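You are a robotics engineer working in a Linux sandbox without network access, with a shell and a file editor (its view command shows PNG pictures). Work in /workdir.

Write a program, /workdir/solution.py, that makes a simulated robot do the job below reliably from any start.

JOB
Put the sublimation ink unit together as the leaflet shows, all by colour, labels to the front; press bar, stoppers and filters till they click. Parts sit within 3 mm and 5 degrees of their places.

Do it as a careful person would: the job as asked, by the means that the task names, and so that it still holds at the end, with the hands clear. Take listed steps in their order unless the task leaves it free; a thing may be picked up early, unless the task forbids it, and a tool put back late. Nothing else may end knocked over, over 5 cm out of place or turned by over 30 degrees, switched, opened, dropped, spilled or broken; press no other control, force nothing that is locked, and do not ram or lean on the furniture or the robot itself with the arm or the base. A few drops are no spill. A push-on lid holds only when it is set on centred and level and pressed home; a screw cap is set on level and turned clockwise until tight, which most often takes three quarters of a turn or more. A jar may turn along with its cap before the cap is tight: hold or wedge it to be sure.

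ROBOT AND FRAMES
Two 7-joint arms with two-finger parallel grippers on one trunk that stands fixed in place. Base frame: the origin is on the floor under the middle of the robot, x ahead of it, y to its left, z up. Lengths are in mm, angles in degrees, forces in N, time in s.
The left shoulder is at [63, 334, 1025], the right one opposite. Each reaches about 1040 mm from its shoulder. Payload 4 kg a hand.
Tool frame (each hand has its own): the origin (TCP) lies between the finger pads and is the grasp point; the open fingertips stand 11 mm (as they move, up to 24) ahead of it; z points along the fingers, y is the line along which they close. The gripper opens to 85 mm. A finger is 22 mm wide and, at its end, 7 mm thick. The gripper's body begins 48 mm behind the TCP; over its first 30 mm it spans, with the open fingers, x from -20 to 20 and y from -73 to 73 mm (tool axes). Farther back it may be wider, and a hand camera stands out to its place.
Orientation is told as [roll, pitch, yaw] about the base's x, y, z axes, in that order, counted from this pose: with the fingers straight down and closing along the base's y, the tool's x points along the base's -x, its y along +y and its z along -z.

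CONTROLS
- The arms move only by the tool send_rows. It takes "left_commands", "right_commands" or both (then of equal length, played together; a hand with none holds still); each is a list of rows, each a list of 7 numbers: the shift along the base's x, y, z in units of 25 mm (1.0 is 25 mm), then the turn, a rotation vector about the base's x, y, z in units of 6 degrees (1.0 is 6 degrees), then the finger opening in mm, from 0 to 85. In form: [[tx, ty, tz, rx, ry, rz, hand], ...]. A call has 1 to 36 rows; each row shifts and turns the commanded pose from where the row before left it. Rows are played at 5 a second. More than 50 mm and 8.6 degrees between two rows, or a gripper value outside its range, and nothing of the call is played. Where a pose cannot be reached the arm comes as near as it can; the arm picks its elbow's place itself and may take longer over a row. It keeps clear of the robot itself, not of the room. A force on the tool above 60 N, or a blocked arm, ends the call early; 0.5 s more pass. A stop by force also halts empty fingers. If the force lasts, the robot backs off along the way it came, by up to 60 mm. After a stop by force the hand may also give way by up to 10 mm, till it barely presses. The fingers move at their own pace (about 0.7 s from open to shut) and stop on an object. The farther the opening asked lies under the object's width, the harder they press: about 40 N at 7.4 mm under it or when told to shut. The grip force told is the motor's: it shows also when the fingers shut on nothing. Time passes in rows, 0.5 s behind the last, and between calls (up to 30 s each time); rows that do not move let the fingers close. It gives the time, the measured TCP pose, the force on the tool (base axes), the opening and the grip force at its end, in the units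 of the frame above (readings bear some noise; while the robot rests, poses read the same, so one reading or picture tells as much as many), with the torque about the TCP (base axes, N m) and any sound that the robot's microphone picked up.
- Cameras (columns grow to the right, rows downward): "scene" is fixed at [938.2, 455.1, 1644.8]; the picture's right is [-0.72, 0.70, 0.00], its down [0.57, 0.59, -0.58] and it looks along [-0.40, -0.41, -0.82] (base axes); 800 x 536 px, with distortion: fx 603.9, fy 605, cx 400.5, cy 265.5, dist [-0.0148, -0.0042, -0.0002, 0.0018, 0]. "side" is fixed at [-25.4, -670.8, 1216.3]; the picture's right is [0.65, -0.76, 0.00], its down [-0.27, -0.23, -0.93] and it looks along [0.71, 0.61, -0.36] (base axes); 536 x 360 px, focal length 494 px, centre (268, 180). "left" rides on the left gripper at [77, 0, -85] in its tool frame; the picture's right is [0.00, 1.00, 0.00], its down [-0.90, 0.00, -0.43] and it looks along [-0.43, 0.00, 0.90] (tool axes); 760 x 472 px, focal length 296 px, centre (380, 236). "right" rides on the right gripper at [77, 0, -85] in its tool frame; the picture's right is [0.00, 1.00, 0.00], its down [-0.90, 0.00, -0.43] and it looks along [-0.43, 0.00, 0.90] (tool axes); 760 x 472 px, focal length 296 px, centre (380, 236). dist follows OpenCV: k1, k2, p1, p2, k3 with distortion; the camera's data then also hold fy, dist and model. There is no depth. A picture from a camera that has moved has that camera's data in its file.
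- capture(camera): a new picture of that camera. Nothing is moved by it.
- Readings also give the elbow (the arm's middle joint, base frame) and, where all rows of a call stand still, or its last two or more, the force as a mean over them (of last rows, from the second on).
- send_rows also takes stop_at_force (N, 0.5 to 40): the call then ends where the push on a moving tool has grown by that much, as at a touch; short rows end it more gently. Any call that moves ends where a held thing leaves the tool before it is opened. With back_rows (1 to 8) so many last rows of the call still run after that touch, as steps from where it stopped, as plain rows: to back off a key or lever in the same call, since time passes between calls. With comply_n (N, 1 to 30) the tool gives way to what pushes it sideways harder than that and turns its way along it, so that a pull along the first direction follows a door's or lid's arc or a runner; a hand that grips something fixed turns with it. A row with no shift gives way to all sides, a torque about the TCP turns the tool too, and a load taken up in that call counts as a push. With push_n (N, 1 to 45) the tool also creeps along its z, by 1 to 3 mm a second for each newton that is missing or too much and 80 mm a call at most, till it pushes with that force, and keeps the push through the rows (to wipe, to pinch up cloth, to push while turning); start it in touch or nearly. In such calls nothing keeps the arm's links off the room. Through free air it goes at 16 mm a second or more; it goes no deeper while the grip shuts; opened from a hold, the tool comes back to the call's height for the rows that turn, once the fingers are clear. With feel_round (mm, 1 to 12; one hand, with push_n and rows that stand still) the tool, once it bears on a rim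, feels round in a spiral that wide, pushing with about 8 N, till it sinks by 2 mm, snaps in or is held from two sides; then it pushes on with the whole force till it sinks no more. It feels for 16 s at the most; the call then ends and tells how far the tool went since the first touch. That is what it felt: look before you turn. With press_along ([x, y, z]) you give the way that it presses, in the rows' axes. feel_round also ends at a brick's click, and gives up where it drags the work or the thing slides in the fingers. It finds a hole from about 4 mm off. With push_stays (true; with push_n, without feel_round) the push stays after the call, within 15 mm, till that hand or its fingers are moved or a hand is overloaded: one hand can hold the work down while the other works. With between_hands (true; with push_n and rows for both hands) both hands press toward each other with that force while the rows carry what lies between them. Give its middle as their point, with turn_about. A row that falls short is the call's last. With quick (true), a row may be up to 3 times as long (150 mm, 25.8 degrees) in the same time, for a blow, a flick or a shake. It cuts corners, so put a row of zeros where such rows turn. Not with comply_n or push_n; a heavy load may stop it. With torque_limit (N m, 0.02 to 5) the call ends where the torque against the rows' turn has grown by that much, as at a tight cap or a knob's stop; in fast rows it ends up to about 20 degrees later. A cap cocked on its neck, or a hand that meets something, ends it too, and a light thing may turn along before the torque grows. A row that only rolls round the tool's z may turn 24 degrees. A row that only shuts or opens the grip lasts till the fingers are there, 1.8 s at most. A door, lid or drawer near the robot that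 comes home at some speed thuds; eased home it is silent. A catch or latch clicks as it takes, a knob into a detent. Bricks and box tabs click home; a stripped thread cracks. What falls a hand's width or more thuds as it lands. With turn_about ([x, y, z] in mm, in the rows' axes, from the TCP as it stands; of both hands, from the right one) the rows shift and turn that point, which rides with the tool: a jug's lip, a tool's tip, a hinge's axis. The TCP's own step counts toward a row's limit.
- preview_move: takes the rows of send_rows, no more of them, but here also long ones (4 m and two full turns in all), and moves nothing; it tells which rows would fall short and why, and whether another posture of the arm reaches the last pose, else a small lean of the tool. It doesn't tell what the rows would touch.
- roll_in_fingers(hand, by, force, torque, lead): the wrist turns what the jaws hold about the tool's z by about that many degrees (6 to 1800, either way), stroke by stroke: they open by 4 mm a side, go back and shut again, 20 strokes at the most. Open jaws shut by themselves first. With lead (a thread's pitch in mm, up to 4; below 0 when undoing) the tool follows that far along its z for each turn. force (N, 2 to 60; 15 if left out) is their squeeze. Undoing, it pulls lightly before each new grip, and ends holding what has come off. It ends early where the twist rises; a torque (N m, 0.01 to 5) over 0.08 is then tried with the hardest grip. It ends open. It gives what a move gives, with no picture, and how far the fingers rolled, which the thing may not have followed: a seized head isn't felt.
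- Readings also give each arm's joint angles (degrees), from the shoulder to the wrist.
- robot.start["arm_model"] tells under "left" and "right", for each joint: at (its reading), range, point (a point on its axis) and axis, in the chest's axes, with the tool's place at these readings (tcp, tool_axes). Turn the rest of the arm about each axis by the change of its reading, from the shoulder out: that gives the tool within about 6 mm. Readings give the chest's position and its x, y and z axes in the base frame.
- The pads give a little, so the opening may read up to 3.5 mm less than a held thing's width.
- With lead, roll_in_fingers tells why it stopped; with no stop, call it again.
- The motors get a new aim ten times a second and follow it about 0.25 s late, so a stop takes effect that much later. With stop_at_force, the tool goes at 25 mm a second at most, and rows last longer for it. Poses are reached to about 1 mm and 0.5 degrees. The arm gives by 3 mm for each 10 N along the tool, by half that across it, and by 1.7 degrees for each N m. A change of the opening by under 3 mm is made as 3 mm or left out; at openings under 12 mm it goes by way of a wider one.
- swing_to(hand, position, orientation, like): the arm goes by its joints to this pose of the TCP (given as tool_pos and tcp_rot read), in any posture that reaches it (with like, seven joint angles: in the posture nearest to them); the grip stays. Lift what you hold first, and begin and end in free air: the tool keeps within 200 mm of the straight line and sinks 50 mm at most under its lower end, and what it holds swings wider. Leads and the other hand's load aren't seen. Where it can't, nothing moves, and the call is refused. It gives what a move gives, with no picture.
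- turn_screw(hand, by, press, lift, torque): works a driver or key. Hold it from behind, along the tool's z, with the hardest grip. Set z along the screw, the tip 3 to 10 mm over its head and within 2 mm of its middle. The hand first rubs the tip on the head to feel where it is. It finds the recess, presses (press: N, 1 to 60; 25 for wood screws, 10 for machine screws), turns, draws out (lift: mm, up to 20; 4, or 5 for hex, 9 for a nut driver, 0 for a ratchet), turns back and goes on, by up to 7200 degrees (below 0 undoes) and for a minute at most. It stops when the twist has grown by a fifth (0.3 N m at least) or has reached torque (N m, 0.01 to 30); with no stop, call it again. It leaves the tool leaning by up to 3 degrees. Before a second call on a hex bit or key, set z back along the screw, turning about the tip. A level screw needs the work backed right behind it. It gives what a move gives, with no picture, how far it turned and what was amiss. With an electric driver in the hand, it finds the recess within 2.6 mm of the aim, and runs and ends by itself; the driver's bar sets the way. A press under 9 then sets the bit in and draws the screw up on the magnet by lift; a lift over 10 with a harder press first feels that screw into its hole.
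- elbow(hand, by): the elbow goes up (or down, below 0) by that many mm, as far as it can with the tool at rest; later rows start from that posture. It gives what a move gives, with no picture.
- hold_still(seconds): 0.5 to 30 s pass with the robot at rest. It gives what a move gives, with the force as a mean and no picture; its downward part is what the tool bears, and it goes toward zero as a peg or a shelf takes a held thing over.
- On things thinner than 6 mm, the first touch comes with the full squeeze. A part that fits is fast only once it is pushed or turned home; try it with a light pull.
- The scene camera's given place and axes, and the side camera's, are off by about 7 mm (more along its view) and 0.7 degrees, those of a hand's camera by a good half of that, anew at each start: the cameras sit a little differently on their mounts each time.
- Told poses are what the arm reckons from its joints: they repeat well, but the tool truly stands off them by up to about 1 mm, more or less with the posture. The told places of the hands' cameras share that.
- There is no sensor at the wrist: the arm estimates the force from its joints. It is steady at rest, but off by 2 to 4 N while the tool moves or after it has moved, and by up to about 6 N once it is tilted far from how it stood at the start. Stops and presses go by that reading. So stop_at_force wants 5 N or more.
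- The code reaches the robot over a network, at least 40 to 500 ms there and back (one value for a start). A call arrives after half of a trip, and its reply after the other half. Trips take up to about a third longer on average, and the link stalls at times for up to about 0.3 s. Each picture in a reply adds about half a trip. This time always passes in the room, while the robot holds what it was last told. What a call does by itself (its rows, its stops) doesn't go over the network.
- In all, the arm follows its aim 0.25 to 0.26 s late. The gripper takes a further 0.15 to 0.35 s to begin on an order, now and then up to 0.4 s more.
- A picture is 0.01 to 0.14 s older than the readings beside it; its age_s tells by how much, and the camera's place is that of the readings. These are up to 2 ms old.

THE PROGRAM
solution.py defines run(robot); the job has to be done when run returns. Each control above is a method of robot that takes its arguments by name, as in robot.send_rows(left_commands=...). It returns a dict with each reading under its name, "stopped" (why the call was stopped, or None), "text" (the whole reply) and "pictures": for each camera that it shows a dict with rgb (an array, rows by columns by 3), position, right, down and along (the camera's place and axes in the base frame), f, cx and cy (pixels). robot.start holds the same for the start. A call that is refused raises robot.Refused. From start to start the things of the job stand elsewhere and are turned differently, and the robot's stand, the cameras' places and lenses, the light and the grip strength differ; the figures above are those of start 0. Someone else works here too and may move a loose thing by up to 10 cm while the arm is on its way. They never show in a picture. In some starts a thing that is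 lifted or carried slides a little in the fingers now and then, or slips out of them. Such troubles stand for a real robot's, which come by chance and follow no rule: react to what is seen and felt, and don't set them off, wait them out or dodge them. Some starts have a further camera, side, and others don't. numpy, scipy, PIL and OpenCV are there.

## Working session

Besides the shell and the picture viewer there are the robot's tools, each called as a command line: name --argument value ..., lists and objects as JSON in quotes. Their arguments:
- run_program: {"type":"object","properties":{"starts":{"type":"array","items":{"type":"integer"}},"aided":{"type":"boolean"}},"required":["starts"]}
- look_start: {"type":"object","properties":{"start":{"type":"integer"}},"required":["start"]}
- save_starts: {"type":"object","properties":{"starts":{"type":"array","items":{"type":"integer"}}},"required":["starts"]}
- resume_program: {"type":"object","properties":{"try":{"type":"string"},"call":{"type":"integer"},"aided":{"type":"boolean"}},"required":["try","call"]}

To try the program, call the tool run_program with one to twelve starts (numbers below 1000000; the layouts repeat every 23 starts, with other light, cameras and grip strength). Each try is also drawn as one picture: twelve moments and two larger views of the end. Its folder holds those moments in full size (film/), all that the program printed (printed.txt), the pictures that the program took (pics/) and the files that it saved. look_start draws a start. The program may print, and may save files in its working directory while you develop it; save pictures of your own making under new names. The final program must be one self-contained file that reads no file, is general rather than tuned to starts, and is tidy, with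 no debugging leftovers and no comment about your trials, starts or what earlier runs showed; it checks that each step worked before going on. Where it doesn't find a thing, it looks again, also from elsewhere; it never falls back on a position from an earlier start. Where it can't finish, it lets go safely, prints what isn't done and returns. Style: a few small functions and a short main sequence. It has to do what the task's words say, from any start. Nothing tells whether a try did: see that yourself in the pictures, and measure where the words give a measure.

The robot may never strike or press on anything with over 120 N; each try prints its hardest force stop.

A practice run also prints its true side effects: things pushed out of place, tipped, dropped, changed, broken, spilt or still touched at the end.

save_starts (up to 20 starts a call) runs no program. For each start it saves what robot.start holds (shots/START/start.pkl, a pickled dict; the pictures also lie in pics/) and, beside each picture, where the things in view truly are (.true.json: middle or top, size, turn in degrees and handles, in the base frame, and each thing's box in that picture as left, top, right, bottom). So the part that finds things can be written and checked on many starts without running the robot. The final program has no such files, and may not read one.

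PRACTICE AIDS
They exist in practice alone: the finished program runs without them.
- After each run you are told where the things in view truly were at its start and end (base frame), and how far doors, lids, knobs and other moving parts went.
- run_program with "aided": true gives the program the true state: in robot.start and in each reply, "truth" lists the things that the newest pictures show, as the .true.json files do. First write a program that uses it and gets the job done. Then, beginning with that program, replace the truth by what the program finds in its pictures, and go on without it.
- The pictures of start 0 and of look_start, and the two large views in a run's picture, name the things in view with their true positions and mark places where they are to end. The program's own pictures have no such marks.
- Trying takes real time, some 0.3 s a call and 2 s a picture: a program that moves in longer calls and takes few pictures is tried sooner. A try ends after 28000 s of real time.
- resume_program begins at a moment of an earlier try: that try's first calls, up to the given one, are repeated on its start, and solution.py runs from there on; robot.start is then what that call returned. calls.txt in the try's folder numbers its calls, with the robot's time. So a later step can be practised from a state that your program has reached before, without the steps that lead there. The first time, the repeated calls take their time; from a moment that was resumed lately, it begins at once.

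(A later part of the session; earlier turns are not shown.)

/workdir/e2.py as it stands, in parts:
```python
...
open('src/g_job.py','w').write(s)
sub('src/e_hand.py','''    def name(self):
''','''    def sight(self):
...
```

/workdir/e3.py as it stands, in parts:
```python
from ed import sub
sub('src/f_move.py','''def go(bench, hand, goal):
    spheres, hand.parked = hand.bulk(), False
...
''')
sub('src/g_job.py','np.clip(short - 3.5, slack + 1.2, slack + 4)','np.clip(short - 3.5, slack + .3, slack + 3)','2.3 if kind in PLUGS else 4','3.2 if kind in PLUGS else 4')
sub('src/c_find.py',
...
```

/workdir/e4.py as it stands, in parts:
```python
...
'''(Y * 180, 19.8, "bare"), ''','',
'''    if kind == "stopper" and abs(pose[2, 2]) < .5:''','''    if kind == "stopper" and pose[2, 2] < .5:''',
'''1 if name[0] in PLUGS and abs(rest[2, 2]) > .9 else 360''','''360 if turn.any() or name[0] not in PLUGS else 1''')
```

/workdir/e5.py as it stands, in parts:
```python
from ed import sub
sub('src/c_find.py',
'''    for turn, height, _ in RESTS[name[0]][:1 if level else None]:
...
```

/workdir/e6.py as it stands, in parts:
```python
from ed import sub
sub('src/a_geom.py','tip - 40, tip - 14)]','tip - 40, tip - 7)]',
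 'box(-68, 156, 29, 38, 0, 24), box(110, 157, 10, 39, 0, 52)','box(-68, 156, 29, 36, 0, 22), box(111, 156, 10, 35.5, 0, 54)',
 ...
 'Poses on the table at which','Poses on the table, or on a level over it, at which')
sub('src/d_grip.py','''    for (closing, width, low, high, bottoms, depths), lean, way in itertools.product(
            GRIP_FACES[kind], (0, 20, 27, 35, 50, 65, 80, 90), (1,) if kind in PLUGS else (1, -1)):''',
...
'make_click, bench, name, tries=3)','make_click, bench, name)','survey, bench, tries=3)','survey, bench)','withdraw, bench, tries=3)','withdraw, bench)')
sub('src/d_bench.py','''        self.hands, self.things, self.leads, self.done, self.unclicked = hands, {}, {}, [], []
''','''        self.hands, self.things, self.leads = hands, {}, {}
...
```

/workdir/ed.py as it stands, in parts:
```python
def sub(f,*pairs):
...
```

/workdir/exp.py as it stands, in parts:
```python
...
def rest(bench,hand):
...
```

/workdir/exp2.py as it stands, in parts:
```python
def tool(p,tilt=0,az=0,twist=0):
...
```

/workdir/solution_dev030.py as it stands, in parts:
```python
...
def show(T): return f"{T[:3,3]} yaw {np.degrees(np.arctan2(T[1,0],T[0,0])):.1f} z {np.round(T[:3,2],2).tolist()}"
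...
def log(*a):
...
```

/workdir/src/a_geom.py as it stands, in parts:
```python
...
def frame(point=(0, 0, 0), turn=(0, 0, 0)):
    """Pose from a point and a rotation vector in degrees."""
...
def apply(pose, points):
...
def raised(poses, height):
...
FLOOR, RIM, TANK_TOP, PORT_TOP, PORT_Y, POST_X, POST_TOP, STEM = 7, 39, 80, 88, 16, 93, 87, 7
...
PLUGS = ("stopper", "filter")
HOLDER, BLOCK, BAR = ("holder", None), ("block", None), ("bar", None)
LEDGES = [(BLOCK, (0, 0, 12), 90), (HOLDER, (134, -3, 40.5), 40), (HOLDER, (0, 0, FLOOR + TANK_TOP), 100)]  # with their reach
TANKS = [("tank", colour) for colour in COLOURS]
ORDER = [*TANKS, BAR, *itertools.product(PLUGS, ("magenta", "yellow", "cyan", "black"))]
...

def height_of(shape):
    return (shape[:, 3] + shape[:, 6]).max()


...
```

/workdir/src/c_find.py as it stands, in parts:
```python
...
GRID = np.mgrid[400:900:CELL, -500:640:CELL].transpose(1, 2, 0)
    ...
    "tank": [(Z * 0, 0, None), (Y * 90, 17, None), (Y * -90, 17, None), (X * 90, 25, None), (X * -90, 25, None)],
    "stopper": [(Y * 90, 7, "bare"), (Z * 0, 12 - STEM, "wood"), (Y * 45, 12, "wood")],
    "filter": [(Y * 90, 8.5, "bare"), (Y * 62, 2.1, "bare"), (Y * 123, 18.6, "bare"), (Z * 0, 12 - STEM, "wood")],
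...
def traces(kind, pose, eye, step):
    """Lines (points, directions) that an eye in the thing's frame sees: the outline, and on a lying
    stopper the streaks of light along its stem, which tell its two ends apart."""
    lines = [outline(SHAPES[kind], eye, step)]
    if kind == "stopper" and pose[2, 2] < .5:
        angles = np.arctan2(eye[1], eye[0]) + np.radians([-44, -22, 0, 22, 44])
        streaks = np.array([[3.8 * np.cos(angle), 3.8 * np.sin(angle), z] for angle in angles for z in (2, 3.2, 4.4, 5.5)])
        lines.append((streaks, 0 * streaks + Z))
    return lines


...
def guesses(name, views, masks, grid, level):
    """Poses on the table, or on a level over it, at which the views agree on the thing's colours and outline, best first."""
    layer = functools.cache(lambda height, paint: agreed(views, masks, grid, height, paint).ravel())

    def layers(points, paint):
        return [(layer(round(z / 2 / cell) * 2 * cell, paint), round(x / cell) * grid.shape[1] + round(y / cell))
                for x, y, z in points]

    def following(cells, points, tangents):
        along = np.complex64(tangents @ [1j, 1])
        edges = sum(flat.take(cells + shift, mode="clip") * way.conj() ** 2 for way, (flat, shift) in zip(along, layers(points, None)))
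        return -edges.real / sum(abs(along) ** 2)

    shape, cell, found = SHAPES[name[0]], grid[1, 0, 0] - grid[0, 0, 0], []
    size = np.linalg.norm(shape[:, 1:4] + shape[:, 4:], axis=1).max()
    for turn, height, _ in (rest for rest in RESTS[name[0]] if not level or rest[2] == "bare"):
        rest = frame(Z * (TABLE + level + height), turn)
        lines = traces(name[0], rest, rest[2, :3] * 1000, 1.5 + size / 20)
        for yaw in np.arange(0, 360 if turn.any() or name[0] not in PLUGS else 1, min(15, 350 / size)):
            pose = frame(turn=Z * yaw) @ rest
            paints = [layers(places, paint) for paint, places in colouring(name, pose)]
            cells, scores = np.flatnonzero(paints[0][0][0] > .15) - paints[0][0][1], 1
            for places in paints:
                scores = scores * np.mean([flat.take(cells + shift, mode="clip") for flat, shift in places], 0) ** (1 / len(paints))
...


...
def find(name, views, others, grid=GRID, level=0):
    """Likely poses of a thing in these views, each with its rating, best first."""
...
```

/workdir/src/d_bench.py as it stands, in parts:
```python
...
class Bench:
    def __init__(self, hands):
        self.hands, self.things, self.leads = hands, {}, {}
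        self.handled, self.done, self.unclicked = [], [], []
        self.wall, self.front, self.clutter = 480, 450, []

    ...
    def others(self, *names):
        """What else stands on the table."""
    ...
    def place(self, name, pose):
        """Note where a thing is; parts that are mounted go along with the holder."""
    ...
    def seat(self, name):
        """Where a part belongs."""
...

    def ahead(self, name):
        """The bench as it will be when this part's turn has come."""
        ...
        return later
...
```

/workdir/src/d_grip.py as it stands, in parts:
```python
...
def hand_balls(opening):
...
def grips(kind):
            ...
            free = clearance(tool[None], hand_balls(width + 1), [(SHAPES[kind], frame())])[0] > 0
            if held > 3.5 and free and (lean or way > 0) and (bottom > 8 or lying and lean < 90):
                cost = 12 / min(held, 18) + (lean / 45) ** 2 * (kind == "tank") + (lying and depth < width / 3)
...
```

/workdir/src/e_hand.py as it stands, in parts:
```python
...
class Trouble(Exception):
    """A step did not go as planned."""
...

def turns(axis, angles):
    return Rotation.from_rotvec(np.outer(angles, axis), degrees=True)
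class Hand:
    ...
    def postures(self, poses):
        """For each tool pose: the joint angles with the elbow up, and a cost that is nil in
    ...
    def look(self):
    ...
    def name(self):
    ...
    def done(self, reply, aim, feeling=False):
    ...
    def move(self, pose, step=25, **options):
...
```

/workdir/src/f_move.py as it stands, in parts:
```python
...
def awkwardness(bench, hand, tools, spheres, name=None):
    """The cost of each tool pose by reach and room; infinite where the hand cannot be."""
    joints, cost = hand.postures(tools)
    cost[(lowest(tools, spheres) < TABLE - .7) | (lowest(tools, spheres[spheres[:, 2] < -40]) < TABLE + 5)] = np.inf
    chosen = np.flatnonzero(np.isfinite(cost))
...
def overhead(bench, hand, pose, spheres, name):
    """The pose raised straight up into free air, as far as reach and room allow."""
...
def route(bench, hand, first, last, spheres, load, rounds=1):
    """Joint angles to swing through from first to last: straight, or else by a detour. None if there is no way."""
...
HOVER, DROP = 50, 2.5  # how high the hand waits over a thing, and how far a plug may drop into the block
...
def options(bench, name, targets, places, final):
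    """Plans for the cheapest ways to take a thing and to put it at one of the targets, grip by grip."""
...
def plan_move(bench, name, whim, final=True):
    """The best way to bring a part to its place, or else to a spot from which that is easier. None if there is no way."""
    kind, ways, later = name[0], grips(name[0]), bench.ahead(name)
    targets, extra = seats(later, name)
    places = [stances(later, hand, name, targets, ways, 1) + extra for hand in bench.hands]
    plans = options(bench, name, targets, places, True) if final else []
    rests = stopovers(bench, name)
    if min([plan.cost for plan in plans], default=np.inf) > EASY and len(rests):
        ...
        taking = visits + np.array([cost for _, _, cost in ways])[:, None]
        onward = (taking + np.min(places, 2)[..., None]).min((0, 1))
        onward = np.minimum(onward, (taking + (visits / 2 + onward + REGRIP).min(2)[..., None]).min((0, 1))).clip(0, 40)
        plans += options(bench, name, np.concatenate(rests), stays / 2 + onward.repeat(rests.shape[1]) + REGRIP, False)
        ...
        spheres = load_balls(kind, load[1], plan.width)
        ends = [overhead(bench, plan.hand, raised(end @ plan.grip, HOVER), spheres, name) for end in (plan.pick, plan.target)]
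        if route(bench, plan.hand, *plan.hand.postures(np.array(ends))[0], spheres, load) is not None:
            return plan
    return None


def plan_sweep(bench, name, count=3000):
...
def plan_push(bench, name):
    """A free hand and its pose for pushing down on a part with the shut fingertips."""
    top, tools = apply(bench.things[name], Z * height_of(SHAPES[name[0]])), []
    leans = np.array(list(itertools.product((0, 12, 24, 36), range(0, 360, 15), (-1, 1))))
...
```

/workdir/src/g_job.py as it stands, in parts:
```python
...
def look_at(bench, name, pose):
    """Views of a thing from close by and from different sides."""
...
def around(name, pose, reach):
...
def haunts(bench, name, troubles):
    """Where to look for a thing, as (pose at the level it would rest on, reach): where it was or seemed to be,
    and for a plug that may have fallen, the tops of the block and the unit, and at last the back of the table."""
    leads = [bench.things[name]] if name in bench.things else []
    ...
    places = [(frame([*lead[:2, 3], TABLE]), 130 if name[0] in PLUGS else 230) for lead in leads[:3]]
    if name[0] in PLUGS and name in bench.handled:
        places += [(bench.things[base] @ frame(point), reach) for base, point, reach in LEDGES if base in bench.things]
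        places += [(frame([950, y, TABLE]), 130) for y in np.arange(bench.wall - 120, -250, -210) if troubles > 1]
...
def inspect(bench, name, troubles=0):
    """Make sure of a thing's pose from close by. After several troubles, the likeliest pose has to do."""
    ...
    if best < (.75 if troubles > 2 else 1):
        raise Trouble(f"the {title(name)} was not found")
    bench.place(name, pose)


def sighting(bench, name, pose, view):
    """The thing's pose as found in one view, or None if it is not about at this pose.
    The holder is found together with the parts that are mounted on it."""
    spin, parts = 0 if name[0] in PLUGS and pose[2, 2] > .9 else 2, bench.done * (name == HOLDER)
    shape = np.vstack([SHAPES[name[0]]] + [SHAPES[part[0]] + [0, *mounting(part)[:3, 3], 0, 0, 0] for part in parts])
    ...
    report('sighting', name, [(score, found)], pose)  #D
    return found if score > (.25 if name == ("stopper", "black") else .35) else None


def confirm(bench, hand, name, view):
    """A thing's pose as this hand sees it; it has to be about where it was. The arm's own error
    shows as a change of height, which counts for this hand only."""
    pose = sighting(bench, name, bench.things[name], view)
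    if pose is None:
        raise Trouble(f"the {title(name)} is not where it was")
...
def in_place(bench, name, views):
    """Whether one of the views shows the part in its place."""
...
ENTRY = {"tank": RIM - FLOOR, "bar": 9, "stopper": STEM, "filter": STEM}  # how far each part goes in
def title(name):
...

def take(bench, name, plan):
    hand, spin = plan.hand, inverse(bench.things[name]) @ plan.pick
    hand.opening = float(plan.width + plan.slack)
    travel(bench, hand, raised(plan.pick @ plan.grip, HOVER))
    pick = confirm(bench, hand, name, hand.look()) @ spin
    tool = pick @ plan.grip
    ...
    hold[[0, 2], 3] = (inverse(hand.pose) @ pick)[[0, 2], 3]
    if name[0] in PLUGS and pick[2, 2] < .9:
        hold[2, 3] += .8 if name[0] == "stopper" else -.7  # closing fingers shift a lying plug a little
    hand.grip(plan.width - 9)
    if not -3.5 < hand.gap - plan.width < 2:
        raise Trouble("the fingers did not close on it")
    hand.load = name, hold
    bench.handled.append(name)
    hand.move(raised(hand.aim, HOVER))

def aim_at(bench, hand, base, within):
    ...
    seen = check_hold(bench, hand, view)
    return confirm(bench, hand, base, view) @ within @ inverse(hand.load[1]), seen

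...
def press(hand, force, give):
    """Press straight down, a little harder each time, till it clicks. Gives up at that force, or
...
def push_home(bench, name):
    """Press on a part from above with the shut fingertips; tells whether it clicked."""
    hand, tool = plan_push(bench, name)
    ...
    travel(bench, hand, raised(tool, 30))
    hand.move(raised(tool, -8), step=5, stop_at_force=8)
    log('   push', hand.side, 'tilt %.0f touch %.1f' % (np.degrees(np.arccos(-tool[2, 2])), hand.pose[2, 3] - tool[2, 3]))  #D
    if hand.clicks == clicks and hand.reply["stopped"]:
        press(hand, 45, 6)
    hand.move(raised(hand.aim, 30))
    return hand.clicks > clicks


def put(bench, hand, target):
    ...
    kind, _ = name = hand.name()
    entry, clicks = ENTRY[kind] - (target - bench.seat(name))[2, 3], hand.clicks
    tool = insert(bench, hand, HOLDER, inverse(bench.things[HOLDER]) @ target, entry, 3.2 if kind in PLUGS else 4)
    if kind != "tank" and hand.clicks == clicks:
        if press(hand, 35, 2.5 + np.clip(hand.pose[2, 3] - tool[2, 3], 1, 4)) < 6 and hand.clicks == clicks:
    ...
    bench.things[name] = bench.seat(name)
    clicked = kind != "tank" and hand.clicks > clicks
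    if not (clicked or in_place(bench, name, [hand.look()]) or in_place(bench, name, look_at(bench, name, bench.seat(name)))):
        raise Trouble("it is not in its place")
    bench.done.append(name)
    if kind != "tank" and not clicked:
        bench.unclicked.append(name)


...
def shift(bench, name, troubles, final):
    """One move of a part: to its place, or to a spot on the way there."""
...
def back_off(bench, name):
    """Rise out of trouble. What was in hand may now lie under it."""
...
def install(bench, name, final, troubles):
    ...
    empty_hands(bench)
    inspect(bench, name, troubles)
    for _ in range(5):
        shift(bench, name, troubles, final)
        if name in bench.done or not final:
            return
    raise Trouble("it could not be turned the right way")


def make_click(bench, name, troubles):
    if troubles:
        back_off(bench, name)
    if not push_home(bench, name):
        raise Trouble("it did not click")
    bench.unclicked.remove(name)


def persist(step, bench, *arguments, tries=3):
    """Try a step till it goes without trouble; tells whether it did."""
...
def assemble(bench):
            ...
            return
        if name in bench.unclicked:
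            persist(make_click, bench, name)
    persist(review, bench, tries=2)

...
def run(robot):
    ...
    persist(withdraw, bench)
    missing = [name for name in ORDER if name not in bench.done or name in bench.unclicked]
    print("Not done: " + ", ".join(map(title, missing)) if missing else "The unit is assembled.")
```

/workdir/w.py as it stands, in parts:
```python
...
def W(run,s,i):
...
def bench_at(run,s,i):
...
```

```bash
cd /workdir && export OMP_NUM_THREADS=1 OPENBLAS_NUM_THREADS=1 && rm -rf src_old7 && cp -r src src_old7 && python - <<'E'
from ed import sub
sub('src/a_geom.py',
'''LEDGES = [(BLOCK, (0, 0, 12), 90), (HOLDER, (134, -3, 40.5), 40), (HOLDER, (0, 0, FLOOR + TANK_TOP), 100)]  # with their reach
''','''# Where a part may come to lie if it falls: on what, at which point, and within what reach of it.
LEDGES = {"tank": [(HOLDER, (0, 0, RIM), 130)], "bar": [(HOLDER, (0, 0, FLOOR + TANK_TOP), 100)]} | dict.fromkeys(
    PLUGS, [(BLOCK, (0, 0, 12), 90), (HOLDER, (134, -3, 40.5), 40), (HOLDER, (0, 0, FLOOR + TANK_TOP), 100)])
''')
sub('src/c_find.py',
'''    "stopper": [(Y * 90, 7, "bare"), (Z * 0''','''    "stopper": [(Y * 90, 7, "bare"), (Y * 180, 19.8, "bare"), (Z * 0''',
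'''    if kind == "stopper" and pose[2, 2] < .5:''','''    if kind == "stopper" and abs(pose[2, 2]) < .5:''',
'''if not level or rest[2] == "bare"):''','''if not level or rest[2] != "wood"):''',
'''360 if turn.any() or name[0] not in PLUGS else 1,''','''1 if on_end(name[0], rest) else 360,''')
sub('src/a_geom.py',
'''def height_of(shape):''','''def on_end(kind, pose):
    """Whether this is a plug that stands on one of its ends."""
    return kind in PLUGS and abs(pose[2, 2]) > .9


def height_of(shape):''')
sub('src/d_grip.py',
'''(bottom > 8 or lying and lean < 90):''','''(bottom > 8 or lying and lean < 90 or kind == "stopper" and lean > 120):''')
sub('src/d_bench.py',
'''        self.handled, self.done, self.unclicked = [], [], []
''','''        self.handled, self.offered, self.done = set(), set(), []  # taken up, brought over their places, home
''',
'''    def ahead(self, name):''','''    def mount(self, name):
        self.things[name] = self.seat(name)
        self.done.append(name)

    def ahead(self, name):''')
sub('src/f_move.py',
'''    joints, cost = hand.postures(tools)
    cost[(lowest''','''    if len(tools) > 1000:
        return np.concatenate([awkwardness(bench, hand, half, spheres, name) for half in np.array_split(tools, 2)])
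    joints, cost = hand.postures(tools)
    cost[(lowest''',
'''    """The best way to bring a part to its place, or else to a spot from which that is easier. None if there is no way."""
''','''    """The best way to bring a part to its place, or else to a spot from which that is easier. None if there is no way.
    A fallen tank is stood up first, to see which way it faces."""
''',
'''    plans = options(bench, name, targets, places, True) if final else []
''','''    plans = options(bench, name, targets, places, True) if final and (kind != "tank" or bench.things[name][2, 2] > .9) else []
''',
'''        onward = (taking + np.min(places, 2)[..., None]).min((0, 1))
''','''        onward = (taking + np.min(places, 2)[..., None]).min((0, 1)) + 40 * (kind == "tank") * (rests[:, 0, 2, 2] < .9)
''',
'''        ends = [overhead(bench, plan.hand, raised(end @ plan.grip, HOVER), spheres, name) for end in (plan.pick, plan.target)]
        if route(bench, plan.hand, *plan.hand.postures(np.array(ends))[0], spheres, load) is not None:
            return plan
''','''        ends = [overhead(bench, plan.hand, raised(end @ plan.grip, HOVER), spheres, name) for end in (plan.pick, plan.target)]
        pick, target = plan.hand.postures(np.array(ends))[0]
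        legs = (plan.hand.joints, pick, hand_balls(plan.width + plan.slack), None), (pick, target, spheres, load)
        if all(route(bench, plan.hand, *leg) is not None for leg in legs):
            return plan
''',
'''    top, tools = apply(bench.things[name], Z''','''    top, tools = apply(bench.seat(name), Z''')
sub('src/g_job.py',
'''    and for a plug that may have fallen, the tops of the block and the unit, and at last the back of the table."""''',
'''    and for a part that may have fallen, the ledges and at last the back of the table."""''',
'''    if name[0] in PLUGS and name in bench.handled:
        places += [(bench.things[base] @ frame(point), reach) for base, point, reach in LEDGES if base in bench.things]''',
'''    if name in bench.handled:
        places += [(bench.things[base] @ frame(point), reach) for base, point, reach in LEDGES[name[0]] if base in bench.things]''',
'''        raise Trouble(f"the {title(name)} was not found")
    bench.place(name, pose)
''','''        raise Lost(f"the {title(name)} was not found")
    bench.place(name, pose)
''',
'''def sighting(bench, name, pose, view):
    """The thing's pose as found in one view, or None if it is not about at this pose.
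    The holder is found together with the parts that are mounted on it."""
    spin, parts = 0 if name[0] in PLUGS and pose[2, 2] > .9 else 2,''','''def sighting(bench, name, pose, view, troubles=0):
    """The thing's pose as found in one view, or None if it is not about at this pose; after troubles
    a fainter likeness has to do. The holder is found together with the parts that are mounted on it."""
    spin, parts = 0 if on_end(name[0], pose) else 2,''',
'''("stopper", "black") else .35) else None''','''("stopper", "black") else .35) * max(1 - troubles / 7, .7) else None''',
'''def confirm(bench, hand, name, view):''','''def confirm(bench, name, view, troubles=0):''',
'''    pose = sighting(bench, name, bench.things[name], view)
''','''    pose = sighting(bench, name, bench.things[name], view, troubles)
''',
'''def take(bench, name, plan):''','''def take(bench, name, plan, troubles):''',
'''confirm(bench, hand, name, hand.look())''','''confirm(bench, name, hand.look(), troubles)''',
'''confirm(bench, hand, base, view)''','''confirm(bench, base, view)''',
'''    if name[0] in PLUGS and pick[2, 2] < .9:
''','''    if name[0] in PLUGS and not on_end(name[0], pick):
''',
'''    if not -3.5 < hand.gap - plan.width < 2:
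''','''    if not max(-1.2 - troubles / 2, -3.5) < hand.gap - plan.width < 2:
''',
'''    bench.handled.append(name)
''','''    bench.handled.add(name)
''',
'''    take(bench, name, plan)
''','''    take(bench, name, plan, troubles)
''',
'''    """Press on a part from above with the shut fingertips; tells whether it clicked."""''',
'''    """Press with the shut fingertips where a part belongs; tells whether it clicked, or is there and will go no deeper."""''',
'''    hand.move(raised(tool, -8), step=5, stop_at_force=8)
    log('   push',''','''    touched = hand.move(raised(tool, -8), step=5, stop_at_force=8) and -3 < hand.pose[2, 3] - tool[2, 3] < 5.5
    log('   push',''',
'''    if hand.clicks == clicks and hand.reply["stopped"]:
        press(hand, 45, 6)
    hand.move(raised(hand.aim, 30))
    return hand.clicks > clicks
''','''    firm = touched and hand.clicks == clicks and press(hand, 45, 6) > 45
    hand.move(raised(hand.aim, 30))
    return firm or hand.clicks > clicks


def seated(bench, name):
    """Whether a part is home in its place: a tank is looked at, the others are pressed."""
    found = in_place(bench, name, look_at(bench, name, bench.seat(name))) if name in TANKS else push_home(bench, name)
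    bench.offered.discard(name)
    return found
''',
'''    entry, clicks = ENTRY[kind] - (target - bench.seat(name))[2, 3], hand.clicks
''','''    entry, clicks = ENTRY[kind] - (target - bench.seat(name))[2, 3], hand.clicks
    bench.offered.add(name)
''',
'''    clicked = kind != "tank" and hand.clicks > clicks
    if not (clicked or in_place(bench, name, [hand.look()]) or in_place(bench, name, look_at(bench, name, bench.seat(name)))):
        raise Trouble("it is not in its place")
    bench.done.append(name)
    if kind != "tank" and not clicked:
        bench.unclicked.append(name)
''','''    home = in_place(bench, name, [hand.look()]) if kind == "tank" else hand.clicks > clicks
    if not (home or seated(bench, name)):
        raise Trouble("it is not in its place")
    bench.mount(name)
''',
'''    inspect(bench, name, troubles)
    for _ in range(5):
        shift(bench, name, troubles, final)
        if name in bench.done or not final:
            return
    raise Trouble("it could not be turned the right way")


def make_click(bench, name, troubles):
    if troubles:
        back_off(bench, name)
    if not push_home(bench, name):
        raise Trouble("it did not click")
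    bench.unclicked.remove(name)
''','''    try:
        inspect(bench, name, troubles)
    except Lost:
        if name in bench.offered and seated(bench, name):
            return bench.mount(name)
        raise
    for _ in range(5):
        shift(bench, name, troubles, final)
        if name in bench.done or not final:
            return
        if name in TANKS:
            inspect(bench, name)
    raise Trouble("it could not be turned the right way")
''',
'''        if name in bench.unclicked:
            persist(make_click, bench, name)
''','',
''' if name not in bench.done or name in bench.unclicked]''',''' if name not in bench.done]''')
sub('src/e_hand.py',
'''def turns(axis, angles):''','''class Lost(Trouble):
    """A thing is not to be found."""


def turns(axis, angles):''')
E
grep -n "mount" src/d_bench.py src/g_job.py | head -20
cat > k65.py <<'E'
from w import *
import resource
def rss(): return resource.getrusage(0).ru_maxrss/1024
def desc(p): return p and (p.hand.side,round(p.cost,1),p.width,'lean %.0f tilt %.0f>%.0f' % tuple(np.degrees(np.arccos(np.clip(-(q @ p.grip)[2, 2], -1, 1))) for q in (np.eye(4), p.pick, p.target)),p.final,show(p.target))
def chain(b,n):
    for _ in range(4):
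        t=time.time(); p=plan_move(b,n,0); print('  ',desc(p),'%.1f s %.0f MB'%(time.time()-t,rss()))
        if not p or p.final: break
        b.things[n]=p.target
b=bench_at(36,177,18); print('bench',rss())
t=time.time(); p=plan_move(b,('filter','yellow'),0,False); print(time.time()-t,rss(),p and p.cost)
n=('stopper','magenta'); b=bench_at(36,182,90)
for I in ([88,89,90],[116,117,118],[119,120,121],list(range(100,116))):
    vs=[W(36,182,i) for i in I]; f=find(n,vs,b.others(n),around(n,frame([755,29,0]),130) if len(I)==3 else GRID); print([('%.2f'%r,show(p)) for r,p in f[:2]])
b.things[n]=f[0][1]; chain(b,n)
n=('tank','cyan'); b=bench_at(36,179,47); b.things.pop(n,None); print(show(b.things[HOLDER]))
for I in ([45,46,47],[48,49,50],[51,52,53]):
    vs=[W(36,179,i) for i in I]; f=find(n,vs,b.others(n),around(n,b.things[HOLDER],130),RIM); print([('%.2f'%r,show(p)) for r,p in f[:2]])
b.things[n]=f[0][1]; chain(b,n)
n=('tank','black'); b=bench_at(36,188,52); chain(b,n)
n=('stopper','yellow'); b=bench_at(36,185,84); b.things[n]=W(36,185,107).things[n]; chain(b,n)
E
python k65.py
```

```text
src/d_bench.py:24:        """Note where a thing is; parts that are mounted go along with the holder."""
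src/d_bench.py:32:        return self.things[HOLDER] @ mounting(name)
src/d_bench.py:34:    def mount(self, name):
src/g_job.py:24:        hand.opening = 40.0 if index % 2 and not hand.mount.any() else 85.0
src/g_job.py:43:    fresh = not left.mount.any()
src/g_job.py:46:        hand.mount[:] = camera_mount(views)
src/g_job.py:108:    a fainter likeness has to do. The holder is found together with the parts that are mounted on it."""
src/g_job.py:110:    shape = np.vstack([SHAPES[name[0]]] + [SHAPES[part[0]] + [0, *mounting(part)[:3, 3], 0, 0, 0] for part in parts])
src/g_job.py:295:    bench.mount(name)
src/g_job.py:371:            return bench.mount(name)
bench 188.77734375
5.8448326587677 190.44921875 17.99426276613669
[('0.70', '[754.7  29.4 779.8] yaw 179.9 z [0.0, -0.0, -1.0]')]
[('0.66', '[754.8  29.6 779.8] yaw 180.0 z [0.0, -0.0, -1.0]')]
[('0.63', '[754.9  29.5 779.8] yaw 180.0 z [0.0, -0.0, -1.0]')]
[('0.65', '[754.8  30.4 779.8] yaw 180.0 z [0.0, -0.0, -1.0]')]
   None 6.2 s 375 MB
[690.7 100.4 760. ] yaw -89.8 z [0.0, 0.0, 1.0]
[('0.61', '[690.4 130.6 816. ] yaw -90.2 z [-0.0, -1.0, 0.0]'), ('0.58', '[691.7 130.7 816. ] yaw -91.2 z [-0.02, -1.0, 0.0]')]
[('0.16', '[700.7 133.3 824. ] yaw -179.4 z [0.01, -1.0, 0.0]'), ('0.15', '[713.5 133.8 824. ] yaw 176.4 z [-0.06, -1.0, 0.0]')]
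[('0.21', '[701.7 135.1 824. ] yaw -179.6 z [0.01, -1.0, 0.0]'), ('0.16', '[709.7 134.6 824. ] yaw -0.3 z [-0.01, -1.0, 0.0]')]
   ('right', np.float64(7.3), 34, 'lean 50 tilt 40>50', False, '[592. 240. 760.] yaw -72.0 z [0.0, 0.0, 1.0]') 1.3 s 375 MB
   ('left', np.float64(1.5), 50, 'lean 0 tilt 0>0', True, '[690.5 163.4 767. ] yaw -89.8 z [0.0, 0.0, 1.0]') 0.2 s 375 MB
   ('right', np.float64(14.0), 34, 'lean 50 tilt 40>50', False, '[660. 238. 760.] yaw -72.0 z [0.0, 0.0, 1.0]') 1.0 s 375 MB
   ('left', np.float64(8.2), 34, 'lean 27 tilt 27>27', True, '[781.7   5.5 785. ] yaw -92.3 z [0.0, 0.0, 1.0]') 0.2 s 375 MB
   ('left', np.float64(3.9), 14, 'lean 27 tilt 63>27', True, '[673.3  49.  848. ] yaw 129.9 z [0.0, 0.0, 1.0]') 3.5 s 375 MB
```

```bash
cd /workdir && ls && wc -l src/*.py && cat mk.sh final.sh lg.sh
```

```text
__pycache__
base.py
cal1.py
crop.py
dev.py
dims.py
dims2.py
e1.py
e2.py
e3.py
e4.py
e5.py
e6.py
ed.py
exp.py
exp2.py
exp3.py
f_move.old
final.sh
fing.py
harness.py
k1.py
k10.py
k11.py
k12.py
k13.py
k14.py
k2.py
k20.py
k21.py
k22.py
k23.py
k24.py
k25.py
k26.py
k27.py
k28.py
k29.py
k3.py
k30.py
k31.py
k32.py
k33.py
k34.py
k35.py
k36.py
k37.py
k38.py
k39.py
k4.py
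k40.py
k41.py
k42.py
k43.py
k44.py
k45.py
k46.py
k5.py
k50.py
k51.py
k52.py
k53.py
k54.py
k55.py
k56.py
k57.py
k6.py
k60.py
k61.py
k62.py
k63.py
k64.py
k65.py
k66.py
k67.py
k7.py
k8.py
k9.py
lg.sh
m5.pkl
mk.sh
off.py
p1.py
p2.py
p3.py
p4.py
p5.py
pics
q1.py
rect.py
resume_base.py
runs
shots
solution.py
solution_dev030.py
src
src_old1
src_old2
src_old3
src_old4
src_old5
src_old6
src_old7
st1.py
st2.py
start0
t1.py
t2.py
t3.py
t4.py
t5.py
t6.py
t7.py
t8.py
t9.py
tab.py
u1.py
u2.py
u3.py
u4.py
u5.py
u6.py
u7.py
u8.py
u9.py
v
w.py
x_a.py
x_b.py
x_black.py
x_c.py
  214 src/a_geom.py
  200 src/b_fit.py
  185 src/c_find.py
   94 src/d_bench.py
   77 src/d_grip.py
  151 src/e_hand.py
  261 src/f_move.py
  426 src/g_job.py
 1608 total
cat src/[a-y]_*.py harness.py $1 > solution.py
cat src/[a-y]_*.py | grep -v '#D$' | python -c "import sys; sys.stdout.write(sys.stdin.read().rstrip()+'\n')" > solution.py
# compact log: lg.sh RUN START [from-pattern]
awk '/press z/{n++; last=$0; next} {if(n){print last " (x" n ")"; n=0} print}' runs/$1_start$2/log.txt | grep -v -E "spot|aim error|detour" | sed -E 's/ +/ /g; s/\[ /[/g; s/ \]/]/g' | cut -c1-${W:-150}
```

```bash
cd /workdir && cat src/g_job.py
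```

```text
# ---------------------------------------------------------------- looking about

HIGH_EYES = [(x, y, 1190) for x, y in ((540, 300), (720, 300), (720, 100), (540, 100), (540, -280), (720, -280), (720, -80), (540, -80))]
LOW_EYES = [(x, y, 1000) for x, y in ((540, -170), (700, -150), (700, 0), (540, -20), (540, 130), (710, 150), (710, 300), (540, 280))]
SURE = {"holder": .25, "block": .25, "tank": .2, "bar": .25, "stopper": .2, "filter": .2}  # the least rating to believe


def vantage(bench, hand, eye, focus):
    """The tool pose that brings the camera nearest to eye with ease, and its cost. The back of the table is looked at aslant."""
    shifts, slant = spots([0, -40, -80], [0, -40, 40, -80, 80], [0, 30, 60, 100, 150]), max(focus - 820, 0) / 5
    eye = eye - X * (eye[2] - TABLE) * np.tan(np.radians(slant))
    poses = np.array([hand.facing(eye + shift, np.clip((eye[0] + shift[0] - focus) / 8, 0, 15) - slant) for shift in shifts])
    costs = awkwardness(bench, hand, poses, hand_balls(85)) * 2 + np.linalg.norm(shifts, axis=1) / 30
    return poses[costs.argmin()], costs.min()


def look_round(bench, eyes, hands, focus=600):
    """Views from these places, all by the one of the hands that suits them best; focus is the x of interest."""
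    hands = [hand for hand in hands if not hand.load] or [hand for hand in bench.hands if not hand.load]
    stops = {hand: [vantage(bench, hand, eye, focus) for eye in eyes] for hand in hands}
    hand = min(hands, key=lambda hand: sum(min(cost, 50) for _, cost in stops[hand]) - hand.outward * (eyes[:, 1].mean() - 40) / 50)
    views = []
    for index, (pose, cost) in enumerate(stops[hand]):
        hand.opening = 40.0 if index % 2 and not hand.mount.any() else 85.0
        if cost < 20:
            with contextlib.suppress(NoWay):
                travel(bench, hand, pose)
                views.append(hand.look())
    return views


def look_at(bench, name, pose):
    """Views of a thing from close by and from different sides."""
    centre = middle(SHAPES[name[0]], pose)
    eyes = [(20, -115, 190), (-100, 0, 190), (20, 115, 190)] if name[0] in PLUGS else [(-45, -55, 260), (25, 0, 260), (-45, 55, 260)]
    return look_round(bench, RANDOM.normal(centre + eyes, [8, 8, 0]), bench.hands, centre[0])


def survey(bench, troubles):
    """Look over the whole table; note where the things that are still loose seem to be."""
    (left, right), jitter = bench.hands, 25 * bool(troubles)
    high = [look_round(bench, RANDOM.normal(eyes, [jitter, jitter, 0]), [hand]) for eyes, hand in ((HIGH_EYES[:4], left), (HIGH_EYES[4:], right))]
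    fresh = not left.mount.any()
    for hand, views in zip(bench.hands, high * fresh):
        views.append(hand.first_view)
        hand.mount[:] = camera_mount(views)
    views = [view for views in high for view in views[:4]]
    loose = [name for name in [HOLDER, BLOCK, BAR, *TANKS, *itertools.product(PLUGS[::-1], COLOURS)]
             if name not in bench.done + [hand.name() for hand in bench.hands]]
    bench.things = {name: pose for name, pose in bench.things.items() if name not in loose[1:]}
    spot(bench, [name for name in loose if name[0] not in PLUGS], views)
    if HOLDER not in bench.things:
        raise Trouble("the holder was not found")
    for own in high * fresh:
        adjust(own, [(SHAPES[name[0]], pose) for name, pose in bench.things.items() if name != BAR])
    bench.chart(views)
    for eyes, hand in ((LOW_EYES[:4], right), (LOW_EYES[4:], left)):
        views += look_round(bench, RANDOM.normal(eyes, [jitter, jitter, 0]), [hand])
    spot(bench, [name for name in loose if name[0] in PLUGS], views)
    bench.chart(views[:8])


def spot(bench, names, views):
    for name in names:
        found = find(name, views, bench.others(name, *bench.done * (name == HOLDER)))
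        bench.leads[name] = [pose for _, pose in found[:4]]
        if found and found[0][0] > SURE[name[0]] * .6:
            bench.place(name, found[0][1])
        report('spot', name, found)  #D


def around(name, pose, reach):
    cell = 1 if name[0] in PLUGS else CELL
    return np.mgrid[-reach:reach:cell, -reach:reach:cell].transpose(1, 2, 0) + pose[:2, 3].round()


def haunts(bench, name, troubles):
    """Where to look for a thing, as (pose at the level it would rest on, reach): where it was or seemed to be,
    and for a part that may have fallen, the ledges and at last the back of the table."""
    leads = [bench.things[name]] if name in bench.things else []
    leads += [lead for lead in bench.leads.pop(name, []) if all(distance(lead, other) > 60 for other in leads)]
    places = [(frame([*lead[:2, 3], TABLE]), 130 if name[0] in PLUGS else 230) for lead in leads[:3]]
    if name in bench.handled:
        places += [(bench.things[base] @ frame(point), reach) for base, point, reach in LEDGES[name[0]] if base in bench.things]
        places += [(frame([950, y, TABLE]), 130) for y in np.arange(bench.wall - 120, -250, -210) if troubles > 1]
    return places


def inspect(bench, name, troubles=0):
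    """Make sure of a thing's pose from close by. After several troubles, the likeliest pose has to do."""
    best, pose = 0, None
    for place, reach in haunts(bench, name, troubles):
        views, level = look_at(bench, name, place), place[2, 3] - TABLE
        found = find(name, views, bench.others(name), around(name, place, reach), level) if views else []
        report('inspect', name, found)  #D
        share = found[0][0] / (.28 if level else SURE[name[0]]) if found else 0
        if share > best:
            best, pose = share, found[0][1]
        if best > 1:
            break
    if best < (.75 if troubles > 2 else 1):
        raise Lost(f"the {title(name)} was not found")
    bench.place(name, pose)


def sighting(bench, name, pose, view, troubles=0):
    """The thing's pose as found in one view, or None if it is not about at this pose; after troubles
    a fainter likeness has to do. The holder is found together with the parts that are mounted on it."""
    spin, parts = 0 if on_end(name[0], pose) else 2, bench.done * (name == HOLDER)
    shape = np.vstack([SHAPES[name[0]]] + [SHAPES[part[0]] + [0, *mounting(part)[:3, 3], 0, 0, 0] for part in parts])
    found, score = locate(shape, pose, view, (2, 2, 1.2, 0, 0, spin), bench.others(name, *parts) + bench.loads())
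    report('sighting', name, [(score, found)], pose)  #D
    return found if score > (.25 if name == ("stopper", "black") else .35) * max(1 - troubles / 7, .7) else None


def confirm(bench, name, view, troubles=0):
    """A thing's pose as this hand sees it; it has to be about where it was. The arm's own error
    shows as a change of height, which counts for this hand only."""
    pose = sighting(bench, name, bench.things[name], view, troubles)
    if pose is None:
        raise Trouble(f"the {title(name)} is not where it was")
    bench.place(name, raised(pose, bench.things[name][2, 3] - pose[2, 3]))
    return pose


def in_place(bench, name, views):
    """Whether one of the views shows the part in its place."""
    seat = bench.seat(name)
    poses = (sighting(bench, name, seat, view) for view in views)
    return any(pose is not None and distance(pose, seat) < 4.5 for pose in poses)


def check_hold(bench, hand, view):
    """Measure how the load sits in the fingers; tells whether it was seen there. A plug is too small to tell its distance."""
    name, hold = hand.load
    sigma = (1.8, 1, .7, .5, 2, .5) if name[0] in PLUGS else (2.5, 1, 2.5, .5, 3, .5)
    pose, score = locate(SHAPES[name[0]], hand.pose @ hold, view, sigma, bench.others(name), hand.pose @ frame(turn=Y * -38))
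    report('hold', name, [(score, pose)], hand.pose @ hold)  #D
    seen = score > (.25 if name[0] in PLUGS else .4)
    hand.load = name, inverse(hand.pose) @ pose if seen else hold
    return seen


# ---------------------------------------------------------------- taking and putting

ENTRY = {"tank": RIM - FLOOR, "bar": 9, "stopper": STEM, "filter": STEM}  # how far each part goes in


def title(name):
    return " ".join(filter(None, name[::-1]))


def take(bench, name, plan, troubles):
    hand, spin = plan.hand, inverse(bench.things[name]) @ plan.pick
    hand.opening = float(plan.width + plan.slack)
    travel(bench, hand, raised(plan.pick @ plan.grip, HOVER))
    pick = confirm(bench, name, hand.look(), troubles) @ spin
    tool = pick @ plan.grip
    hand.move(raised(tool, 30))
    for _ in range(2):
        if hand.pose[2, 3] > tool[2, 3] + 2.5:
            hand.move(tool, stop_at_force=8)
    if hand.pose[2, 3] > tool[2, 3] + 3.5:
        raise Trouble("the fingers met something")
    hold = inverse(plan.grip)
    hold[[0, 2], 3] = (inverse(hand.pose) @ pick)[[0, 2], 3]
    if name[0] in PLUGS and not on_end(name[0], pick):
        hold[2, 3] += .8 if name[0] == "stopper" else -.7  # closing fingers shift a lying plug a little
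    hand.grip(plan.width - 9)
    if not max(-1.2 - troubles / 2, -3.5) < hand.gap - plan.width < 2:
        raise Trouble("the fingers did not close on it")
    hand.load = name, hold
    bench.handled.add(name)
    hand.move(raised(hand.aim, HOVER))


def aim_at(bench, hand, base, within):
    """From one look at the load and at the thing base: the tool pose that sets the load at its
    place within that thing, and whether the load was seen."""
    view = hand.look()
    seen = check_hold(bench, hand, view)
    return confirm(bench, base, view) @ within @ inverse(hand.load[1]), seen


def line_up(bench, hand, base, within, entry, offset):
    """Bring the load over its place, looking twice on the way down; returns the tool pose that sets it there."""
    tool, seen = bench.things[base] @ within @ inverse(hand.load[1]), False
    travel(bench, hand, raised(tool, entry + (66 if hand.name() in TANKS else 35)))
    for height in (entry + 8, entry + 3):
        tool, seen_now = aim_at(bench, hand, base, within)
        tool, seen = nudged(tool, offset), seen or seen_now
        if not seen:
            raise Trouble("it has shifted in the fingers")
        hand.move(raised(tool, height))
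    return tool


def sink(hand, tool, slack):
    """Lower the load till it is in or bears on something; returns by how much it has stopped short."""
    free = hand.force[2]
    for _ in range(2):
        if hand.pose[2, 3] > tool[2, 3] + (slack if hand.force[2] < free + 3 else 7):
            hand.move(raised(tool, -1), step=10, stop_at_force=8)
            log('   sunk to %.1f' % (hand.pose[2, 3] - tool[2, 3]), hand.force)  #D
    return hand.pose[2, 3] - tool[2, 3]


def feel_in(bench, hand, base, within, level):
    """Feel round for the hole; tells whether the tool has come under that level, with a plug seen in the hole and not beside it."""
    start = hand.pose  #D
    hand.play([hand.aim] * 2, push_n=12, feel_round=3, press_along=[0, 0, -1])
    log('   felt to %.1f' % (hand.pose[2, 3] - level), (hand.pose - start)[:3, 3], (hand.reply['stopped'] or '')[30:60], hand.reply.get('heard'))  #D
    hand.settle()
    if hand.pose[2, 3] > level or hand.name()[0] not in PLUGS:
        return hand.pose[2, 3] < level
    tool, seen = aim_at(bench, hand, base, within)
    log('   miss %.1f' % np.linalg.norm(np.cross((tool - hand.pose)[:3, 3], hand.sight())), seen)  #D
    return seen and np.linalg.norm(np.cross((tool - hand.pose)[:3, 3], hand.sight())) < 2.8


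def insert(bench, hand, base, within, entry, slack):
    """Bring the load into its place within the thing base; returns the tool pose that was aimed at.
    The height at which it meets a rim tells by how much the camera has misjudged its distance."""
    offset, clicks = np.zeros(3), hand.clicks
    may_wedge = hand.name() in TANKS and hand.gap < 40  # feeling would drive the fingers in between the tanks
    for _ in range(3):
        tool = line_up(bench, hand, base, within, entry, offset)
        short, sight = sink(hand, tool, slack), hand.sight()
        level = tool[2, 3] + np.clip(short - 3.5, slack + .3, slack + 3)
        if short < slack or hand.clicks > clicks:
            return tool
        if not may_wedge and (feel_in(bench, hand, base, within, level) or hand.clicks > clicks):
            return tool
        step = sight[2] / (sight[2] ** 2 + .2) * np.clip(short - entry, -4, 4)
        offset += sight * np.copysign(max(abs(step), 2), step) if hand.name()[0] in PLUGS else RANDOM.normal(0, [.8, .8, 0])
    raise Trouble("it did not go in")


def press(hand, force, give):
    """Press straight down, a little harder each time, till it clicks. Gives up at that force, or
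    when the tool has sunk by more than give. Returns the greatest force."""
    start, clicks, most = hand.pose, hand.clicks, 0
    for _ in range(20):
        hand.play([raised(hand.aim, -2.5)] * 2)
        most, (*drift, rise) = max(most, hand.force[2]), (hand.pose - start)[:3, 3]
        log('   press z %.1f aim %.1f' % (rise, (hand.aim - start)[2, 3]), hand.force, hand.reply.get('heard'), 'drift %.1f' % np.hypot(*drift))  #D
        if hand.clicks > clicks or most > force or rise < -give:
            break
        if np.hypot(*drift) > 4:
            raise Trouble("it tips over")
    hand.move(hand.pose)
    return most


def let_go(hand, slack):
    hand.move(hand.pose)
    hand.load = None
    hand.grip(max(hand.gap + slack, 13))
    hand.move(raised(hand.aim, HOVER))


def push_home(bench, name):
    """Press with the shut fingertips where a part belongs; tells whether it clicked, or is there and will go no deeper."""
    hand, tool = plan_push(bench, name)
    hand.opening, clicks = 0.0, hand.clicks
    travel(bench, hand, raised(tool, 30))
    touched = hand.move(raised(tool, -8), step=5, stop_at_force=8) and -3 < hand.pose[2, 3] - tool[2, 3] < 5.5
    log('   push', hand.side, 'tilt %.0f touch %.1f' % (np.degrees(np.arccos(-tool[2, 2])), hand.pose[2, 3] - tool[2, 3]))  #D
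    firm = touched and hand.clicks == clicks and press(hand, 45, 6) > 45
    hand.move(raised(hand.aim, 30))
    return firm or hand.clicks > clicks


def seated(bench, name):
    """Whether a part is home in its place: a tank is looked at, the others are pressed."""
    found = in_place(bench, name, look_at(bench, name, bench.seat(name))) if name in TANKS else push_home(bench, name)
    bench.offered.discard(name)
    return found


def put(bench, hand, target):
    """Bring the load to its place and press it home."""
    kind, _ = name = hand.name()
    entry, clicks = ENTRY[kind] - (target - bench.seat(name))[2, 3], hand.clicks
    bench.offered.add(name)
    tool = insert(bench, hand, HOLDER, inverse(bench.things[HOLDER]) @ target, entry, 3.2 if kind in PLUGS else 4)
    if kind != "tank" and hand.clicks == clicks:
        if press(hand, 35, 2.5 + np.clip(hand.pose[2, 3] - tool[2, 3], 1, 4)) < 6 and hand.clicks == clicks:
            raise Trouble("it met nothing")
    let_go(hand, 5)
    bench.things[name] = bench.seat(name)
    home = in_place(bench, name, [hand.look()]) if kind == "tank" else hand.clicks > clicks
    if not (home or seated(bench, name)):
        raise Trouble("it is not in its place")
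    bench.mount(name)


def stand_in_block(bench, hand, target):
    name, within = hand.name(), inverse(bench.things[BLOCK]) @ raised(target, -DROP)
    insert(bench, hand, BLOCK, within, STEM, DROP + 1)
    let_go(hand, 12)
    bench.things[name] = bench.things[BLOCK] @ within


def set_down(bench, hand, target):
    """Lower the load by feel till it rests on the table, and let go."""
    name, tool = hand.name(), target @ inverse(hand.load[1])
    tool = raised(tool, TABLE - lowest(tool[None], hand.bulk())[0])
    travel(bench, hand, raised(tool, 35))
    hand.move(raised(tool, -6), step=3, stop_at_force=6)
    let_go(hand, 12)
    bench.things[name] = target


def sweep(bench, name):
    """Push a part out of a corner, and find it again."""
    hand, tool, way = plan_sweep(bench, name)
    log(title(name), 'sweep', hand.side, way, 'tilt %.0f' % np.degrees(np.arccos(-tool[2, 2])))  #D
    hand.opening = 0.0
    travel(bench, hand, raised(tool, HOVER))
    if not hand.move(tool, step=5, stop_at_force=7):
        hand.move(nudged(tool, way), step=3, stop_at_force=7)
    hand.move(raised(hand.aim, HOVER))
    inspect(bench, name)


def shift(bench, name, troubles, final):
    """One move of a part: to its place, or to a spot on the way there."""
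    plan = plan_move(bench, name, troubles, final)
    if plan is None:
        sweep(bench, name)
        return
    log(title(name), 'plan', plan.hand.side, 'cost %.1f' % plan.cost, plan.width, plan.slack, 'lean %.0f tilt %.0f>%.0f' % tuple(np.degrees(np.arccos(np.clip(-(p @ plan.grip)[2, 2], -1, 1))) for p in (np.eye(4), plan.pick, plan.target)), 'final' if plan.final else plan.target[:3, 3], 't %.0f' % max(h.reply['clock'] for h in bench.hands))  #D
    take(bench, name, plan, troubles)
    if plan.final:
        put(bench, plan.hand, plan.target)
    elif name[0] in PLUGS and plan.target[2, 2] > .9:
        stand_in_block(bench, plan.hand, plan.target)
    else:
        set_down(bench, plan.hand, plan.target)


def empty_hands(bench):
    for hand in bench.hands:
        if hand.load:
            set_down(bench, hand, plan_drop(bench, hand))


def back_off(bench, name):
    """Rise out of trouble. What was in hand may now lie under it."""
    for hand in bench.hands:
        if not hand.parked:
            bench.leads.setdefault(name, []).append(hand.pose)
            with contextlib.suppress(Trouble):
                hand.settle()
                hand.grip(hand.opening if hand.load else hand.gap + 6)
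            hand.move(overhead(bench, hand, hand.aim, hand.bulk(), None))


def install(bench, name, final, troubles):
    """Bring a part to its place, or if not final, only to an open spot."""
    if troubles:
        back_off(bench, name)
        if troubles % 2 == 0 or bench.loads():
            survey(bench, troubles)
    empty_hands(bench)
    try:
        inspect(bench, name, troubles)
    except Lost:
        if name in bench.offered and seated(bench, name):
            return bench.mount(name)
        raise
    for _ in range(5):
        shift(bench, name, troubles, final)
        if name in bench.done or not final:
            return
        if name in TANKS:
            inspect(bench, name)
    raise Trouble("it could not be turned the right way")


def persist(step, bench, *arguments, tries=3):
    """Try a step till it goes without trouble; tells whether it did."""
    for troubles in range(tries):
        try:
            step(bench, *arguments, troubles)
            return True
        except (Trouble, bench.hands[0].robot.Refused) as trouble:
            print(f"{title(arguments[0]) if arguments else step.__name__}: {trouble}")
            log('TROUBLE', title(arguments[0]) if arguments else '', trouble)  #D
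    return False


def assemble(bench):
    for name in ORDER[5:]:
        if name in bench.things and hemmed_in(bench, name):
            persist(install, bench, name, False)
    for name in ORDER:
        if not persist(install, bench, name, True, tries=8):
            return
    persist(review, bench, tries=2)


def review(bench, troubles):
    """Look the finished unit over; only the parts that are seen in their places count as done."""
    views = look_at(bench, HOLDER, bench.things[HOLDER])
    bench.done = [name for name in bench.done if in_place(bench, name, views)]


def withdraw(bench, troubles):
    """Set down what is still in hand and move both hands clear."""
    empty_hands(bench)
    for hand in bench.hands:
        park(bench, hand)


def run(robot):
    bench = Bench([Hand(robot, side) for side in ("left", "right")])
    dev_start(bench)  #D
    if persist(survey, bench):
        assemble(bench)
    persist(withdraw, bench)
    missing = [name for name in ORDER if name not in bench.done]
    print("Not done: " + ", ".join(map(title, missing)) if missing else "The unit is assembled.")
```

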